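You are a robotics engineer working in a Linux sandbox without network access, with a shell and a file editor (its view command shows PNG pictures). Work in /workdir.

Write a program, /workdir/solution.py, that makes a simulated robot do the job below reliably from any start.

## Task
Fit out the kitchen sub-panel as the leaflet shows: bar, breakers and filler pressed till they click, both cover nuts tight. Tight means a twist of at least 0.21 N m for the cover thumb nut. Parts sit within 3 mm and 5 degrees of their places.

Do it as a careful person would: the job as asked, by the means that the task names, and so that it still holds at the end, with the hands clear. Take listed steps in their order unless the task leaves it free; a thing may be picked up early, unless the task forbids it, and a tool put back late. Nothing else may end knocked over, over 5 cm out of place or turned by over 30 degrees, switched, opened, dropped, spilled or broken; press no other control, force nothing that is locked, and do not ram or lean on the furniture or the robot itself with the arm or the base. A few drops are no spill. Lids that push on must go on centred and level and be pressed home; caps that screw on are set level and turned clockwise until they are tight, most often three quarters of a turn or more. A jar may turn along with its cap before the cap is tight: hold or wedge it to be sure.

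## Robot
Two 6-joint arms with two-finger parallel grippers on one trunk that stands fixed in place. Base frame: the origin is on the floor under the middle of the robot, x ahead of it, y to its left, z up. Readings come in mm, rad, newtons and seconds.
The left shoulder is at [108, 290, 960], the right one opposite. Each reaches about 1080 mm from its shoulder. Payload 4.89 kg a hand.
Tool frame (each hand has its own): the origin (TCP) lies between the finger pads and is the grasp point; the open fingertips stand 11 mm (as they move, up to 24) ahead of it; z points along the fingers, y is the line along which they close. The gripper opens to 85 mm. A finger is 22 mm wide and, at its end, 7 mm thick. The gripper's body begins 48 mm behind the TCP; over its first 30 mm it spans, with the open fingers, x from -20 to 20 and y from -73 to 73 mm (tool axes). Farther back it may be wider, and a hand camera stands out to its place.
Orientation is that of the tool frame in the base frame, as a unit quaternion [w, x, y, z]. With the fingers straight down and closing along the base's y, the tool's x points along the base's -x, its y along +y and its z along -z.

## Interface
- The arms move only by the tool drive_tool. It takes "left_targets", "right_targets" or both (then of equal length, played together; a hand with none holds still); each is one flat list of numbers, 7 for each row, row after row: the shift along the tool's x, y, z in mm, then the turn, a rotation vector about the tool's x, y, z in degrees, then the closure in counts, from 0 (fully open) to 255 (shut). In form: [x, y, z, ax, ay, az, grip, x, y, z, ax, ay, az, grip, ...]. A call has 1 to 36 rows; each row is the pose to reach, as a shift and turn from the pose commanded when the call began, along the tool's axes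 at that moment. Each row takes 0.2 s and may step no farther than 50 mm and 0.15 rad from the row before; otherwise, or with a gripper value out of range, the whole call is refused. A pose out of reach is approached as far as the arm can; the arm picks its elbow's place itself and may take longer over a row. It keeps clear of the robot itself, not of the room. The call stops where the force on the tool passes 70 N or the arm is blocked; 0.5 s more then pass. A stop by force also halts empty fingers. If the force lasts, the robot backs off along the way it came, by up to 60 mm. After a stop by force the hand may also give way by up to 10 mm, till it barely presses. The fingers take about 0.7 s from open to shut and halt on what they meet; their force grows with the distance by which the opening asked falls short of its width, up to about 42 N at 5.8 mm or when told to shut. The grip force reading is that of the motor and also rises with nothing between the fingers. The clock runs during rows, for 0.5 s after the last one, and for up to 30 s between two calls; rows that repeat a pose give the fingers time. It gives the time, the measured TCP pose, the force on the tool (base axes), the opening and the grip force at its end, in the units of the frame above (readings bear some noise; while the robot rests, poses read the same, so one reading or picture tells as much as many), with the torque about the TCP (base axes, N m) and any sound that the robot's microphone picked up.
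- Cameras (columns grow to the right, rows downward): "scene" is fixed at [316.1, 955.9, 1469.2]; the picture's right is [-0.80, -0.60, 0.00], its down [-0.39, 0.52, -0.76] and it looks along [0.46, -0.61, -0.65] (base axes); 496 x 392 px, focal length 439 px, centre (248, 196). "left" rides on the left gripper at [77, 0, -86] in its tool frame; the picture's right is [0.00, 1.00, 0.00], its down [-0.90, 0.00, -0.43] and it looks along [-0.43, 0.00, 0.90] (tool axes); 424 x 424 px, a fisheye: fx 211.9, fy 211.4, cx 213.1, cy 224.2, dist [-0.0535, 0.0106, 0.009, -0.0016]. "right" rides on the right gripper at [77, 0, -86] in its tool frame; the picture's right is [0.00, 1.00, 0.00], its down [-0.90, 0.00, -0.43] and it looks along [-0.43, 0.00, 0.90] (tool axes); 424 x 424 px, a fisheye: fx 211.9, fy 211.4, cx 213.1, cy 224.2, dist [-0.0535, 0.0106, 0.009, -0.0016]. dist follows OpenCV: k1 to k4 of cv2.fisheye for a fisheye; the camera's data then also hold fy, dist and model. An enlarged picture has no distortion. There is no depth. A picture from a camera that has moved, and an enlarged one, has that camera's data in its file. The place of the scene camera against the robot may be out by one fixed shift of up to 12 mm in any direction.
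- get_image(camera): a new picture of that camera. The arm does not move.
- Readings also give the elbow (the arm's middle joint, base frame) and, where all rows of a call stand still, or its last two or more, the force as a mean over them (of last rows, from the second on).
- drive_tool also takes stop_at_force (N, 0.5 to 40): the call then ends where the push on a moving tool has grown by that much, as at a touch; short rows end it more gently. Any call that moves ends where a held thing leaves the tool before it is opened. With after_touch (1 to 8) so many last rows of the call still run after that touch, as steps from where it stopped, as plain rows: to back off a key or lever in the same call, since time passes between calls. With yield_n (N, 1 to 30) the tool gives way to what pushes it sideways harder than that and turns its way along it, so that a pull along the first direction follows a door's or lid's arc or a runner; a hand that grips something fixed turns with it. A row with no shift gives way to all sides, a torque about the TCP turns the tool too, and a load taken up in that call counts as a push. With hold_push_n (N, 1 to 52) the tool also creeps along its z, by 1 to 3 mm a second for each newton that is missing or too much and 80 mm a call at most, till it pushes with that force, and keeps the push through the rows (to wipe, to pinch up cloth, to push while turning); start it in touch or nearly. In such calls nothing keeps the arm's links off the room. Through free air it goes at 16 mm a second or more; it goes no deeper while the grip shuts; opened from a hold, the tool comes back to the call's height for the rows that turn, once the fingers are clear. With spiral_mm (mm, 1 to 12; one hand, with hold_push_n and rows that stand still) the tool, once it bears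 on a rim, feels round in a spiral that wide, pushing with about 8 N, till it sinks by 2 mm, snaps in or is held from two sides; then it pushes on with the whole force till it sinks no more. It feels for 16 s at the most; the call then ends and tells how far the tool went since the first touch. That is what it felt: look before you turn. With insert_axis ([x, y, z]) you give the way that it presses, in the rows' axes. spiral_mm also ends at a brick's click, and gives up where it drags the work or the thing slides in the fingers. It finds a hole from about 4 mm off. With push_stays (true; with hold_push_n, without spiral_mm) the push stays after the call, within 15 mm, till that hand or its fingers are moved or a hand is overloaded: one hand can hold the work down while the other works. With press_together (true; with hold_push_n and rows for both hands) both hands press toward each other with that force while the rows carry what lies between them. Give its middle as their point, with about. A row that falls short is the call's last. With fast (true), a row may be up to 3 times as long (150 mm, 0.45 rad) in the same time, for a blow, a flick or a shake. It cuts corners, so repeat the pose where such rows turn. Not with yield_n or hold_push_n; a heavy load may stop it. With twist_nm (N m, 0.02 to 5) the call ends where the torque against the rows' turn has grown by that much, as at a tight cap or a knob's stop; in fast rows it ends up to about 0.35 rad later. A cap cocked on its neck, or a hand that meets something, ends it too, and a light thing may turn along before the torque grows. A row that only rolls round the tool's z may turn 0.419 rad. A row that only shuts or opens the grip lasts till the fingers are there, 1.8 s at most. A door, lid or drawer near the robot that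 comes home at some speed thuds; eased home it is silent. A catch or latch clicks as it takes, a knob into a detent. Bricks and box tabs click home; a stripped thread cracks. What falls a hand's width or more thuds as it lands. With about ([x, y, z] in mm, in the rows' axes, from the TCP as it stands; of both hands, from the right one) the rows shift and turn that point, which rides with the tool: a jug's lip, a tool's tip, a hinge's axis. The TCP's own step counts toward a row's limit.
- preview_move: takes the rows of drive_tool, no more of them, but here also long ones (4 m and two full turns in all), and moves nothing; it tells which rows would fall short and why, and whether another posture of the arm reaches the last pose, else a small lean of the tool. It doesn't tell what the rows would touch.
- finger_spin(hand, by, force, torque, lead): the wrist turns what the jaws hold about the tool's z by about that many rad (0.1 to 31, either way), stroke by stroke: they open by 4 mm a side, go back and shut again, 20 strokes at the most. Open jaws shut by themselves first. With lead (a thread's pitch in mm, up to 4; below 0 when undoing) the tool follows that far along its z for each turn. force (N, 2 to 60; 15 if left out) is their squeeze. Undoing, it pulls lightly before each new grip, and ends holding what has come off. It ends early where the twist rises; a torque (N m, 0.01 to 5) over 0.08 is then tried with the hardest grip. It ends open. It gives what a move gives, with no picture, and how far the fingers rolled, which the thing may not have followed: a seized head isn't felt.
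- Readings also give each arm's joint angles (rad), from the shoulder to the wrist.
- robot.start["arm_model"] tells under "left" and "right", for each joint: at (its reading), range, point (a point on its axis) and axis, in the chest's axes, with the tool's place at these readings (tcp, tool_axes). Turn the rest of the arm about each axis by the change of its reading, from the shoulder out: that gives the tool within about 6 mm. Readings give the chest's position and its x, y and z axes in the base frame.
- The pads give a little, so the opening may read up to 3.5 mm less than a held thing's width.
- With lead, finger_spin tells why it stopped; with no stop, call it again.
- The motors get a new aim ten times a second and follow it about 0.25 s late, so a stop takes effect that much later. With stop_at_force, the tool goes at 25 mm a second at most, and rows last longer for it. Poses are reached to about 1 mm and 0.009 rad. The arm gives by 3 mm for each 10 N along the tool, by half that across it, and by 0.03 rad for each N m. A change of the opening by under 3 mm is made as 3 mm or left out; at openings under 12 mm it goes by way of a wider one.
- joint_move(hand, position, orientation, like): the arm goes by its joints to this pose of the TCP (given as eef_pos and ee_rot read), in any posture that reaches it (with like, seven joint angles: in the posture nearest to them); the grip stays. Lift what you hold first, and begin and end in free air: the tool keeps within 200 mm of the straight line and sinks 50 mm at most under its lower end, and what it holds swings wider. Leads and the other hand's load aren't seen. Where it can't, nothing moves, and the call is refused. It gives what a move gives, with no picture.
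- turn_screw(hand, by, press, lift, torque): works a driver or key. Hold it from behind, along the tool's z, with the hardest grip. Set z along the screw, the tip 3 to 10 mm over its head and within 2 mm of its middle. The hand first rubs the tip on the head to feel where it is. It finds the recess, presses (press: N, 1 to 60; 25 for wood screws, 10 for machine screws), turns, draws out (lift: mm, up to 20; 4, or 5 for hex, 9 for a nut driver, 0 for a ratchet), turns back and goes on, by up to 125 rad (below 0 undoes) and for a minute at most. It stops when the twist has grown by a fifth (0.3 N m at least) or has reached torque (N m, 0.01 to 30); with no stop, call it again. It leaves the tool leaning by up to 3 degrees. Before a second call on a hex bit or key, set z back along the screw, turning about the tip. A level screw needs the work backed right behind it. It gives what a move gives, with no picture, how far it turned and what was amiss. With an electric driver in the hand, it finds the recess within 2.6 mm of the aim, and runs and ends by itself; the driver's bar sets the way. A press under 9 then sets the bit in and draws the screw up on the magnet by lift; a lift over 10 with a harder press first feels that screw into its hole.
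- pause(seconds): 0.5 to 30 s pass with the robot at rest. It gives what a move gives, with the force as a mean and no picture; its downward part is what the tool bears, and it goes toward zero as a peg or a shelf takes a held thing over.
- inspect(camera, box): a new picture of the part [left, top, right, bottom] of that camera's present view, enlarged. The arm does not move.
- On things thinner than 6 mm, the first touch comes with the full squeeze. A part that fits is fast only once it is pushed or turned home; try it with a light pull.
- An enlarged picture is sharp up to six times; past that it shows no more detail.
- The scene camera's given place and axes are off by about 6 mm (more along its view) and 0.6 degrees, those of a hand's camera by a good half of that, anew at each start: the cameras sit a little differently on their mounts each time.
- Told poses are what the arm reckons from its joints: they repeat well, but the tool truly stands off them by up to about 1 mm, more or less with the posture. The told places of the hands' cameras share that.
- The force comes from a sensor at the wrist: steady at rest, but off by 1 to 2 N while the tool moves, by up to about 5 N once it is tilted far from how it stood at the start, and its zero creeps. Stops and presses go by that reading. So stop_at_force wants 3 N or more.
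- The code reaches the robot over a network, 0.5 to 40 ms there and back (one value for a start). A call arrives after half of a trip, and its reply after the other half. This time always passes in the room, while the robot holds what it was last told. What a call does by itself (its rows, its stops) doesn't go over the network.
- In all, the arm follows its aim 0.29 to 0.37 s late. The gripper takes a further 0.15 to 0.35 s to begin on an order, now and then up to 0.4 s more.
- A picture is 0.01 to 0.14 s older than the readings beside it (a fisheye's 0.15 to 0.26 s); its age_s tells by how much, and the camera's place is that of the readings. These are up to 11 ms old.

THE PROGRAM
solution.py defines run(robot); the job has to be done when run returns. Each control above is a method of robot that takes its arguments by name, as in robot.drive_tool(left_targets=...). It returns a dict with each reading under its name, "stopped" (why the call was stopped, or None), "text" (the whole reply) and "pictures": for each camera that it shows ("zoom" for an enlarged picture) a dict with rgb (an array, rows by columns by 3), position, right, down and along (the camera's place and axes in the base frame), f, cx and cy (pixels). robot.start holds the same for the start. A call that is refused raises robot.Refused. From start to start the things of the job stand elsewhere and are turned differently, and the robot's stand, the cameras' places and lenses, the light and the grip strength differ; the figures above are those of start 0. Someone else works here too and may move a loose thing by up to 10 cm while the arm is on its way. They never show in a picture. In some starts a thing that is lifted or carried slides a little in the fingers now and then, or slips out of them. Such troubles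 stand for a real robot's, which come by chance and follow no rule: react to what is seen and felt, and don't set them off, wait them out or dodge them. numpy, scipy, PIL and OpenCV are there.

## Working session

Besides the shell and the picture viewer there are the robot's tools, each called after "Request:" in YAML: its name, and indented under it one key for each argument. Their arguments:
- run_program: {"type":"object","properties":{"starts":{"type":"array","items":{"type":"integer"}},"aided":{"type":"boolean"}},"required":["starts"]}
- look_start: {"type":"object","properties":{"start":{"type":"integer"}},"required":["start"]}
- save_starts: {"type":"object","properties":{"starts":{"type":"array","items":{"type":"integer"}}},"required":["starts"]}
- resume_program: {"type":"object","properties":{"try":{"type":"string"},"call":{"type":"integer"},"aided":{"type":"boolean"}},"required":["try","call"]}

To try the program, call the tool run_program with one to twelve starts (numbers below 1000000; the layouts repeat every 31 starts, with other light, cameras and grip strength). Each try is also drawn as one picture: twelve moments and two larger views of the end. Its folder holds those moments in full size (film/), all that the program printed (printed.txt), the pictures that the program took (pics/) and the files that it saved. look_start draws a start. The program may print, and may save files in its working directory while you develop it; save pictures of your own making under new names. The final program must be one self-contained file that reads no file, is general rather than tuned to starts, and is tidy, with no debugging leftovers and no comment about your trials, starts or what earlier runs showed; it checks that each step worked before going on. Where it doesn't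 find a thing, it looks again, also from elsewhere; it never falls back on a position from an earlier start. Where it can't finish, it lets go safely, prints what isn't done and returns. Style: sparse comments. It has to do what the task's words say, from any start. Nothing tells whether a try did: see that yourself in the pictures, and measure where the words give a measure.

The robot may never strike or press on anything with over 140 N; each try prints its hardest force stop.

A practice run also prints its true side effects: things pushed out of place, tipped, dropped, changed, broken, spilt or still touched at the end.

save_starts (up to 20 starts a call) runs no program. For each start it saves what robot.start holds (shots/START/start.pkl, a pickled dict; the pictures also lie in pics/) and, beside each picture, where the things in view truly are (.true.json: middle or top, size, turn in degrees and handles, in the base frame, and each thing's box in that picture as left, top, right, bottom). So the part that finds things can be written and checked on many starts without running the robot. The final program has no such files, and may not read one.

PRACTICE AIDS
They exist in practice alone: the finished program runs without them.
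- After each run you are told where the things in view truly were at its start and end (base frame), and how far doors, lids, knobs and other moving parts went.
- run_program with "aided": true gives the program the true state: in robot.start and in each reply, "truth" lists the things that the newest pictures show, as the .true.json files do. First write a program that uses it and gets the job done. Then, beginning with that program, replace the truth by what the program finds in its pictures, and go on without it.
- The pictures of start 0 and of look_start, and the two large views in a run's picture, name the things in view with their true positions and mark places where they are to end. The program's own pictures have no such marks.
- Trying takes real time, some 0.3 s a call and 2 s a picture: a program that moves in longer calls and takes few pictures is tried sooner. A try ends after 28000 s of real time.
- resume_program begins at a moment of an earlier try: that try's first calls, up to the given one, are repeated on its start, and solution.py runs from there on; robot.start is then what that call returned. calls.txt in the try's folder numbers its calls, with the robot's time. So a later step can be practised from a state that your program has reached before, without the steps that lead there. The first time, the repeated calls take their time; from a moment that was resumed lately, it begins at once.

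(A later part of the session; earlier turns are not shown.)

View /workdir/tmp/m.png

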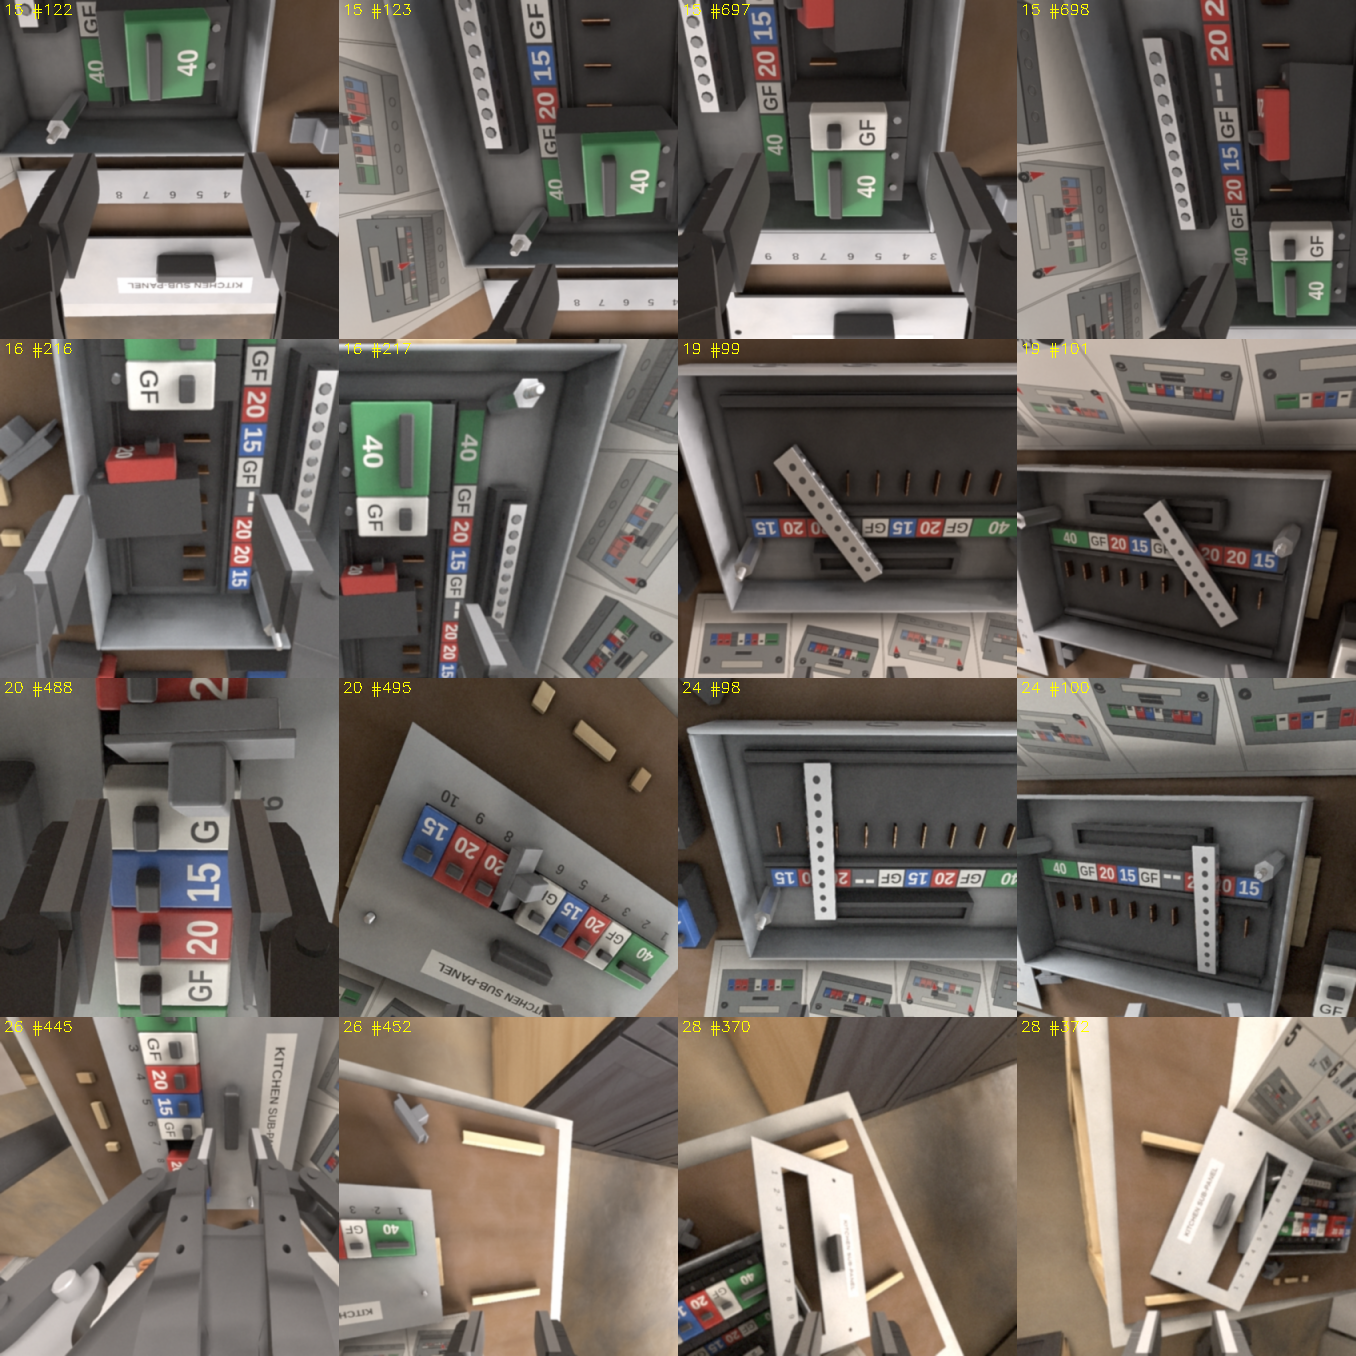

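```bash
cd /workdir; wc -l src/*.py; cat tmp/meddle.json; ls tmp/hooks* ; nproc
```

```text
  180 src/a_geom.py
   69 src/b_arm.py
   64 src/c_shape.py
  146 src/d_parts.py
  135 src/e_view.py
  219 src/f_hand.py
  101 src/g_fit.py
  168 src/h_find.py
  202 src/i_plan.py
  194 src/j_bench.py
  309 src/k_handle.py
  237 src/l_job.py
 2024 total
{"11": {"p": 0.7, "steps": ["breaker"], "at": [0.45, 0.9], "bring": 1}, "14": {"p": 0.7, "steps": ["breaker"], "at": [0.45, 0.9], "bring": 1}, "15": {"p": 0.7, "steps": ["breaker"], "at": [0.45, 0.9], "bring": 1}, "16": {"p": 0.7, "steps": ["breaker"], "at": [0.45, 0.9], "bring": 1}, "19": {"p": 1, "steps": ["bar", "filler", "nut"], "at": [0.5, 0.9], "bring": 1}, "20": {"p": 1, "steps": ["bar", "filler", "nut"], "at": [0.5, 0.9], "bring": 1}, "24": {"p": 1, "steps": ["bar", "filler", "nut"], "at": [0.5, 0.9], "bring": 1}, "26": {"p": 1, "steps": ["cover", "nut", "filler"], "at": [0.2, 0.9], "bring": 1}, "28": {"p": 1, "steps": ["cover", "nut", "filler"], "at": [0.2, 0.9], "bring": 1}, "29": {"p": 1, "steps": ["cover", "nut", "filler"], "at": [0.2, 0.9], "bring": 1}, "44": {"p": 1, "steps": ["cover", "nut", "filler"], "at": [0.2, 0.9], "bring": 1, "state": {"drag": 1, "again": 1}}}tmp/hooks.py
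2
```

```bash
cd /workdir; cat src/a_geom.py src/b_arm.py src/c_shape.py src/d_parts.py
```

```text
"""Fits out the kitchen sub-panel: neutral bar, breakers, cover, filler plate, thumb nuts.

Lengths are in mm, angles in degrees unless named otherwise, poses are 4x4 matrices in the base frame.
"""
import collections
import contextlib
import functools
import itertools

import cv2
import numpy as np
from scipy.spatial.transform import Rotation

EX, EY, EZ = np.eye(3)
norm = np.linalg.norm


import sys; sys.path.insert(0, '/workdir/tmp'); from hooks import trace, keep, note, meddle, STATE  #DEV
class Trouble(Exception):
    """A step did not work out."""


# ---------------------------------------------------------------- poses

def pose(p=(0, 0, 0), R=None):
    T = np.eye(4)
    T[:3, 3] = p
    if R is not None:
        T[:3, :3] = R
    return T


def shift(x=0.0, y=0.0, z=0.0):
    return pose((x, y, z))


def rotation(vector):
    return cv2.Rodrigues(np.asarray(vector, float))[0]


def rotvec(R):
    return Rotation.from_matrix(R[:3, :3]).as_rotvec()


def turn(axis, angle):
    return pose(R=rotation(np.asarray(axis, float) * np.radians(angle)))


def inv(T):
    R = T[:3, :3].T
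    return pose(-R @ T[:3, 3], R)


def apply(T, points):
    return np.asarray(points, float) @ T[:3, :3].T + T[:3, 3]


def unit(v):
    return v / (norm(v, axis=-1, keepdims=True) + 1e-12)


def cross(a, b):
    return np.array([a[1] * b[2] - a[2] * b[1], a[2] * b[0] - a[0] * b[2], a[0] * b[1] - a[1] * b[0]])


def frame(p, z, x):
    z = unit(np.asarray(z, float))
    x = unit(x - z * (x @ z))
    return pose(p, np.column_stack([x, cross(z, x), z]))


def angle_between(a, b):
    return np.degrees(np.arccos(np.clip(a @ b / (norm(a) * norm(b)), -1, 1)))


def gap(A, B):
    """Distance and angle between two poses."""
    cos = (np.sum(A[:3, :3] * B[:3, :3]) - 1) / 2
    return norm(A[:3, 3] - B[:3, 3]), np.degrees(np.arccos(np.clip(cos, -1, 1)))


def within(A, B, distance, angle):
    return bool(np.all(np.less(gap(A, B), (distance, angle))))


def heading(T):
    return np.degrees(np.arctan2(T[1, 0], T[0, 0]))


def blend(A, B, s):
    R = rotation(rotvec(A)) @ rotation(s * rotvec(A[:3, :3].T @ B[:3, :3]))
    return pose(A[:3, 3] + s * (B[:3, 3] - A[:3, 3]), R)


DOWN = turn(EY, 180)


class Boxes:
    """A set of oriented boxes: middles c, axes R (as columns), half sizes h."""

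    def __init__(self, c=(), R=(), h=()):
        self.c = np.reshape(np.asarray(c, float), (-1, 3))
        self.R = np.reshape(np.asarray(R, float), (-1, 3, 3))
        self.h = np.reshape(np.asarray(h, float), (-1, 3))

    @classmethod
    def spans(cls, rows):
        a = np.array([r[:6] for r in rows], float).reshape(-1, 3, 2)
        return cls(a.mean(2), np.tile(np.eye(3), (len(a), 1, 1)), np.abs(a[:, :, 1] - a[:, :, 0]) / 2)

    @classmethod
    def rod(cls, a, b, side, half):
        T = frame((a + b) / 2, b - a, side)
        return cls(T[:3, 3], T[:3, :3], (half[0], half[1], norm(b - a) / 2))

    @classmethod
    def join(cls, sets):
        sets = list(sets) or [cls()]
        return cls(*(np.concatenate([getattr(s, k) for s in sets]) for k in "cRh"))

    def __add__(self, other):
        return Boxes.join([self, other])

    def __len__(self):
        return len(self.c)

    def __getitem__(self, i):
        return Boxes(self.c[i], self.R[i], self.h[i])

    def at(self, T):
        return Boxes(apply(T, self.c), T[:3, :3] @ self.R, self.h)

    def grown(self, by):
        return Boxes(self.c, self.R, np.maximum(self.h + by, 0.01))

    def corners(self):
        signs = np.array(list(itertools.product((-1, 1), repeat=3)))
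        return (self.c[:, None] + (signs * self.h[:, None]) @ self.R.transpose(0, 2, 1)).reshape(-1, 3)

    def extents(self):
        return (np.abs(self.R) @ self.h[:, :, None])[:, :, 0]

    def clearance(self, other, far=15.0):
        """Least separation from the other boxes, at most far; below 0 where they overlap."""
        d = other.c[None] - self.c[:, None]
        i, j = np.nonzero((np.abs(d) - self.extents()[:, None] - other.extents()[None]).max(2) < far)
        if not len(i):
            return far
        A, B = self.R[i].transpose(0, 2, 1), other.R[j].transpose(0, 2, 1)
        edge = np.cross(A[:, :, None], B[:, None]).reshape(-1, 9, 3)
        axes = np.concatenate([A, B, edge], 1)
        size = norm(axes, axis=2)
        apart = (np.abs(axes @ d[i, j][:, :, None]) - np.abs(axes @ self.R[i]) @ self.h[i][:, :, None]
                 - np.abs(axes @ other.R[j]) @ other.h[j][:, :, None])[:, :, 0]
        return min(far, np.where(size > 1e-3, apart / (size + 1e-12), -1e9).max(1).min())

    def cast(self, eye, rays):
        """For each ray from the eye: after how many of its lengths it meets a box (inf for never), and which."""
        if not len(self) or not len(rays):
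            return np.full(len(rays), np.inf), np.zeros(len(rays), int)
        middle = unit(unit(rays).mean(0))
        spread = np.arccos(np.clip((unit(rays) @ middle).min(), -1, 1))
        reach = norm(self.c - eye, axis=1)
        cone = np.arcsin(np.minimum(norm(self.h, axis=1) / reach, 1))
        off = np.arccos(np.clip((self.c - eye) @ middle / reach, -1, 1))
        index = np.nonzero((off < spread + cone) | (cone > 1.57) | (off == off.min()))[0]
        near = self[index]
        o = (eye - near.c)[:, None] @ near.R
        d = rays @ near.R + 1e-9
        t0, t1 = (-near.h[:, None] - o) / d, (near.h[:, None] - o) / d
        lo, hi = np.minimum(t0, t1), np.maximum(t0, t1)
        enter = np.maximum(np.maximum(lo[..., 0], lo[..., 1]), lo[..., 2])
        leave = np.minimum(np.minimum(hi[..., 0], hi[..., 1]), hi[..., 2])
        enter = np.where((enter < leave) & (leave > 0), enter, np.inf)
        return enter.min(0), index[enter.argmin(0)]

    def hide(self, eye, points):
        return self.cast(eye, points - eye)[0] < 1


from a_geom import *  #DEV
# ---------------------------------------------------------------- the arms

class Kinematics:
    """Closed-form kinematics of one arm, elbow up and wrist outward."""

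    def __init__(self, model, chest):
        p = np.array(model["point"])
        normal, tool = np.array(model["axis"][1]), np.array(model["tool_axes"][2])
        self.side = np.sign(p[0, 1])
        self.base = p[0] + chest
        self.upper, self.fore = norm(cross(p[3] - p[1], normal)), norm(cross(p[4] - p[3], normal))
        self.offset = (p[5] - p[0]) @ normal
        self.wrist = abs((p[6] - p[5]) @ np.array(model["axis"][5]))
        self.hand = (np.array(model["tcp"]) - p[5]) @ tool
        self.range = np.array(model["range"])[[0, 1, 3, 4, 5, 6]]

    def solve(self, T, spare=6.0):
        """Joint angles (rad) for a tool pose with some reach to spare, or None. Below 0, joint limits are ignored."""
        z = T[:3, 2]
        W = T[:3, 3] - self.hand * z - self.base
        r = np.hypot(W[0], W[1])
        if r < abs(self.offset) + 60:
            return None
        phi = np.arctan2(W[1], W[0]) - np.arcsin(self.offset / r)
        u, n = np.array([np.cos(phi), np.sin(phi), 0]), np.array([-np.sin(phi), np.cos(phi), 0])
        if abs(z @ n) > 0.94:
            return None
        e = unit(cross(z, n))
        out, up = (W - self.wrist * e) @ u, W[2] - self.wrist * e[2]
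        d = np.hypot(out, up)
        if not 250 < d < self.upper + self.fore - spare:
            return None
        elbow = np.arccos(min((d * d - self.upper ** 2 - self.fore ** 2) / (2 * self.upper * self.fore), 1))
        lift = np.arctan2(out, up) - np.arctan2(self.fore * np.sin(elbow), self.upper + self.fore * np.cos(elbow))
        pitch = lift + elbow - np.arctan2(-e[2], e @ u)
        roll = np.arctan2(-cross(e, T[:3, 0]) @ z, -e @ T[:3, 0])
        q = np.array([-self.side * phi, lift, elbow, pitch, np.pi / 2 + self.side * np.arcsin(z @ n), -self.side * roll])
        return q if spare < 0 or np.all((q > self.range[:, 0] + 0.04) & (q < self.range[:, 1] - 0.04)) else None

    def chain(self, q):
        """Tool pose, the arm plane's normal and the places of the joints."""
        phi = -self.side * q[0]
        u, n = np.array([np.cos(phi), np.sin(phi), 0]), np.array([-np.sin(phi), np.cos(phi), 0])
        elbow = self.base + self.upper * (u * np.sin(q[1]) + EZ * np.cos(q[1]))
        first = elbow + self.fore * (u * np.sin(q[1] + q[2]) + EZ * np.cos(q[1] + q[2]))
        a = q[1] + q[2] - q[3]
        e = u * np.cos(a) - EZ * np.sin(a)
        second = first + self.offset * n
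        third = second + self.wrist * e
        lean = self.side * (q[4] - np.pi / 2)
        z = cross(n, e) * np.cos(lean) + n * np.sin(lean)
        x = -e * np.cos(q[5]) + self.side * cross(z, e) * np.sin(q[5])
        return frame(third + self.hand * z, z, x), n, e, (elbow, first, second, third)

    def links(self, q):
        T, n, e, (elbow, first, second, third) = self.chain(q)
        out = n * np.sign(self.offset)
        return Boxes.join([Boxes.rod(elbow, first, n, (48, 48)),
                           Boxes.rod(first - 62 * out, second, e, (42, 42)),
                           Boxes.rod(second - 62 * e, third, n, (42, 42)),
                           Boxes.rod(third - 62 * T[:3, 2], third + 100 * T[:3, 2], e, (42, 42))])


def fingertip(width):
    """How far the fingertips stand ahead of the TCP at an opening."""
    return np.sqrt(57.5 ** 2 - (width / 2 - 5.7) ** 2) - 33


from b_arm import *  #DEV
# ---------------------------------------------------------------- shapes

class Edges:
    """Short pieces of a shape's edges.

    p is a piece's middle, t its half span, n and m are the normals of the faces that meet there,
    light points to the brighter side where that is known, and rim pieces show only in outline.
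    """

    def __init__(self, piece=7.0):
        self.rows, self.piece = [], piece

    def line(self, a, b, n, m=None, light=(0, 0, 0), rim=0):
        a, b = np.asarray(a, float), np.asarray(b, float)
        count = max(1, round(norm(b - a) / self.piece))
        t = (b - a) / count
        for i in range(count):
            self.rows.append((a + t * (i + 0.5), t / 2, n, n if m is None else m, light, (rim,) * 3))
        return self

    def polygon(self, corners, light=0):
        corners = np.asarray(corners, float)
        for a, b in zip(corners, np.roll(corners, 1, 0)):
            inward = unit(cross(EZ, b - a))
            self.line(a, b, EZ, light=light * inward * np.sign(inward @ (corners.mean(0) - a)))
        return self

    def patch(self, x0, x1, y0, y1, z, light=0):
        return self.polygon([(x0, y0, z), (x1, y0, z), (x1, y1, z), (x0, y1, z)], light)

    def block(self, *span, foot=True, bevel=0.0):
        s = np.reshape(span[:6], (3, 2))
        for k, i, j in itertools.product(range(3), range(2), range(2)):
            u, v = (k + 1) % 3, (k + 2) % 3
            a, b = np.zeros((2, 3))
            a[[k, u, v]], b[[k, u, v]] = (s[k, 0], s[u, i], s[v, j]), (s[k, 1], s[u, i], s[v, j])
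            n, m = np.eye(3)[u] * (2 * i - 1), np.eye(3)[v] * (2 * j - 1)
            low = min(n[2], m[2]) < 0
            if foot or not low:
                inset = 0 if low else 0.25 * bevel * (n + m)
                self.line(a - inset, b - inset, n, m, rim=bevel > 0 and not low)
        return self

    def ring(self, centre, axis, radius, count=6, light=0, wall=False):
        T = frame(centre, axis, EX if abs(axis[0]) < 0.5 else EY)
        for a in np.arange(count) * 2 * np.pi / count:
            out = T[:3, :2] @ (np.cos(a), np.sin(a))
            self.rows.append((centre + out * radius, cross(axis, out) * radius * min(np.pi / count, 0.2), axis,
                              out if wall else axis, -light * out, (0, 0, 0)))
        return self

    def wall(self, x, y, z0, z1, radius):
        for a in np.arange(24) * 15.0:
            out, n, m = (turn(EZ, a + d)[:3, 0] for d in (0, -7.5, 7.5))
            self.line((x, y, z0) + out * radius, (x, y, z1) + out * radius, n, m, rim=1)
        return self

    def done(self):
        self.p, self.t, self.n, self.m, self.light, rim = np.array(self.rows, float).transpose(1, 0, 2)
        self.rim = rim[:, 0] > 0
        return self


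from c_shape import *  #DEV
# ---------------------------------------------------------------- the parts
# A part's frame is the one it has when fitted: x to the back of the box, y to the left, z up from its foot.

PITCH = 25.4
LEAFLET = (("40", 0.5), ("GF", 2), ("20", 3), ("15", 4), ("GF", 5), ("20", 7), ("20", 8), ("15", 9))
FILLER_SLOT = 6
STUDS = ((45, 132), (45, -132))


def slot_y(slot):
    return (4.5 - slot) * PITCH


class Grasp:
    """G is the tool's pose in the part's frame. A rough grasp does not lie flat on the part's faces."""

    def __init__(self, G, width, merit=0.0, rough=False):
        self.G, self.width, self.merit, self.rough = G, width, merit, rough


def from_above(width, tip, x=0.0, ys=(0,), yaws=(90, -90)):
    return [Grasp(shift(x, y, tip + fingertip(width)) @ turn(EZ, yaw) @ DOWN, width) for y in ys for yaw in yaws]


class Kind:
    """A sort of thing.

    paints are (box, tone), the most telling first; pinches are (closing axis, box to pinch);
    rests are the directions that can point up; twins are turns after which it looks much the same;
    holds are the grasps that it is fitted with; tell is a dark box that shows which way round it is.
    """

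    def __init__(self, name, spans, edges, paints=(), pinches=(), rests=(), twins=(), holds=(), tell=None):
        self.name, self.pinches, self.twins, self.holds = name, pinches, twins, holds
        self.solid, self.edges = Boxes.spans(spans), edges.done()
        corners = self.solid.corners()
        self.middle, self.radius = (corners.max(0) + corners.min(0)) / 2, norm(np.ptp(corners, axis=0)) / 2
        self.rests = [frame((0, 0, 0), up, EX if abs(up[0]) < 0.5 else EY).T for up in rests]
        spots = [(p, n, tone) for span, tone in paints for p, n in face_spots(span)
                 if not (np.abs(p + n - self.solid.c) < self.solid.h + 0.5).all(1).any()]
        if spots:
            self.spots, self.normals, self.tones = (np.array(column) for column in zip(*spots))
            self.colour = paints[0][1]
            self.telling = np.array([tell is not None and np.all(np.abs(p - tell.c) < tell.h + 0.1) for p in self.spots])
            self.marks = [(Boxes.spans([span]), tone) for span, tone in paints[:1 if self.colour == GREY else 2]]

    def resting(self, rest, yaw=0.0):
        """Its pose on the plane z = 0, with its middle over the origin."""
        T = turn(EZ, yaw) @ rest
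        middle = apply(T, self.middle)
        return shift(-middle[0], -middle[1], -self.solid.at(T).corners()[:, 2].min()) @ T


def face_spots(span):
    s = np.reshape(span, (3, 2))
    grid = [lo + (hi - lo) * (np.arange(n) + 0.5) / n for lo, hi in s for n in [int(np.sqrt((hi - lo) / 2.8) + 0.1)]]
    for k, i in itertools.product(range(3), range(2)):
        for p in itertools.product(*(grid[j] if j != k else [s[k, i]] for j in range(3))):
            yield np.array(p), np.eye(3)[k] * (2 * i - 1)


GREY, WHITE, DARK, RED, GREEN, BLUE = range(6)


def make_breaker(name, colour, half):
    body, cap = (-37, 37, -half, half, 0, 44), (-22, 22, -half, half, 44, 60)
    toggle = (4, 12, 6 - half, half - 6, 60, 69)
    edges = Edges(9).block(*body).block(*cap, bevel=1.5).block(*toggle, bevel=1.2)
    return Kind(name, [body, cap, toggle], edges, [(cap, colour), (body, DARK), (toggle, DARK)],
                [(0, cap), (0, body), (1, (-30, 30, -half, half, 6, 44)), (1, cap)], [EZ, EY, -EY, EX, -EX],
                [turn(EZ, 180)], from_above(44, 46, ys=(0, -4)), Boxes.spans([(4, 12, 6 - half, half - 6, 61, 69)]))


def make_bar():
    body = (-6, 6, -65, 65, 0, 20)
    edges = Edges(12).block(*body)
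    for side, k in itertools.product((-1, 1), range(10)):
        edges.ring(np.array([6 * side, (k - 4.5) * 12, 11.2]), side * EX, 2.86, 4, -1)
    for k in range(10):
        edges.ring(np.array([0, (k - 4.5) * 12, 20.3]), EZ, 3.8, 4)
    middle = (-6, 6, -50, 50, 0, 20)
    return Kind("bar", [body], edges, [(body, GREY)], [(0, middle), (2, middle)], [EZ, EX, -EX, -EZ],
                [shift(z=10) @ turn(EY, a) @ shift(z=-10) for a in (-10, 10, *range(20, 360, 20))]
                + [shift(y=y) for y in (-24, -12, 12, 24)], from_above(12, 11, ys=(0, -10, 10, -20, 20)))


def make_filler():
    plug, flange = (-22.4, 22.4, -12.1, 12.1, 0, 9), (-27.2, 27.2, -12.1, 12.1, 9, 12)
    knob = (-8, 8, -12, 12, 12, 30)
    edges = Edges(8).block(*plug).block(*flange).block(*knob, bevel=1.5)
    return Kind("filler", [plug, flange, knob], edges, [(flange, GREY), (plug, GREY), (knob, GREY)],
                [(0, knob), (1, (-8, 8, -12, 12, 0, 30))], [EZ, EY, -EY, -EZ], holds=from_above(16, 14))


def make_nut():
    edges = Edges().wall(0, 0, 4, 16, 13.5)
    edges.ring(16 * EZ, EZ, 13.4, 14, wall=True).ring(4 * EZ, -EZ, 13.4, 14, wall=True)
    edges.ring(16 * EZ, EZ, 3.2, 6, -1).ring(0 * EZ, -EZ, 8, 8, wall=True)
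    spans = [(-13, 13, -4, 4, 4, 16), (-4, 4, -13, 13, 4, 16), (-9.6, 9.6, -9.6, 9.6, 4, 16), (-6, 6, -6, 6, 0, 4)]
    return Kind("nut", spans, edges, [(spans[2], DARK)], [(0, (-13.4, 13.4, -4, 4, 4, 16))], [EZ, EY, -EY, -EZ],
                [shift(z=20) @ turn(EX, 180)], from_above(26.8, 5, yaws=range(0, 360, 30)))


def make_cover():
    handle = (12.3, 26.3, -30, 30, 3, 28)
    edges = Edges(14).patch(-95, 95, -155, 155, 3).patch(-55.7, -9.8, -128, 128, 3)
    edges.patch(49, 75, -75, 75, 3, 1).block(*handle, bevel=1.5)
    for x, y in STUDS:
        edges.ring(np.array([x, y, 3]), EZ, 3.75, 8)
    spans = [handle, (-95, -55.7, -155, 155, 0, 3), (-9.8, 95, -155, 155, 0, 3),
             (-56, -9, 128, 155, 0, 3), (-56, -9, -155, -128, 0, 3)]
    return Kind("cover", spans, edges, [(span, GREY) for span in spans[:3]], rests=[EZ], holds=from_above(14, 5, 19.3))


def make_box():
    edges = Edges(8)
    for name, slot in LEAFLET:
        half = (PITCH if name == "40" else PITCH / 2) - 0.9
        edges.patch(14, 31, slot_y(slot) - half, slot_y(slot) + half, 22.7, 1)
    for x, y in STUDS:
        edges.wall(x, y, 62, 73, 3).ring(np.array([x, y, 74]), EZ, 3, 8, wall=True)
        edges.polygon([(x + 8.1 * np.cos(a), y + 8.1 * np.sin(a), 58) for a in np.arange(6) * np.pi / 3], 1)
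    edges.piece = 12
    holder = (46, 70, -72, 72, 3, 27)
    edges.block(*holder, foot=False).patch(51.4, 64.6, -65.5, 65.5, 27)
    spans = [(-95, -92, -155, 155, 0, 58), (92, 95, -155, 155, 0, 58), (-95, 95, 152, 155, 0, 58),
             (-95, 95, -155, -152, 0, 58), (-95, 95, -155, 155, 0, 3), (-78, 32, -130, 130, 0, 22), holder]
    spans += [(x - r, x + r, y - r, y + r, 0, top) for x, y in STUDS for r, top in ((6, 57), (2, 74))]
    return Kind("box", spans, edges)


KINDS = {k.name: k for k in (make_breaker("40", GREEN, 24.9), make_breaker("GF", WHITE, 12.2),
                             make_breaker("20", RED, 12.2), make_breaker("15", BLUE, 12.2),
                             make_bar(), make_filler(), make_nut(), make_cover(), make_box())}

# What is fixed round the box, in its frame: board, table, leaflet, wooden stops, whatever lies beside the board.
BOARD = (-225.5, 309.5, -410, 410, -9, 0)
FIXTURES = (Boxes.spans([BOARD, (-290, 420, -900, 700, -700, -9)])
            + Boxes.rod(np.array([112, 0, 0]), np.array([305, 0, 265]), EY, (212, 4))
            + Boxes.spans([(-175, -165, -50, -10, 0, 8), (-178, -162, 19, 31, 0, 8), (-178, -162, -91, -79, 0, 8),
                           (-60, 60, 156, 170, 0, 14), (-60, 60, -170, -156, 0, 14), (81, 95, 216, 370, 0, 12),
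                           (-189, -174, 216, 370, 0, 12), (-280, 160, -800, -428, -9, 32)]))
CLUTTER = Boxes.spans([(-270, 200, -430, 430, 0, 72)])
```

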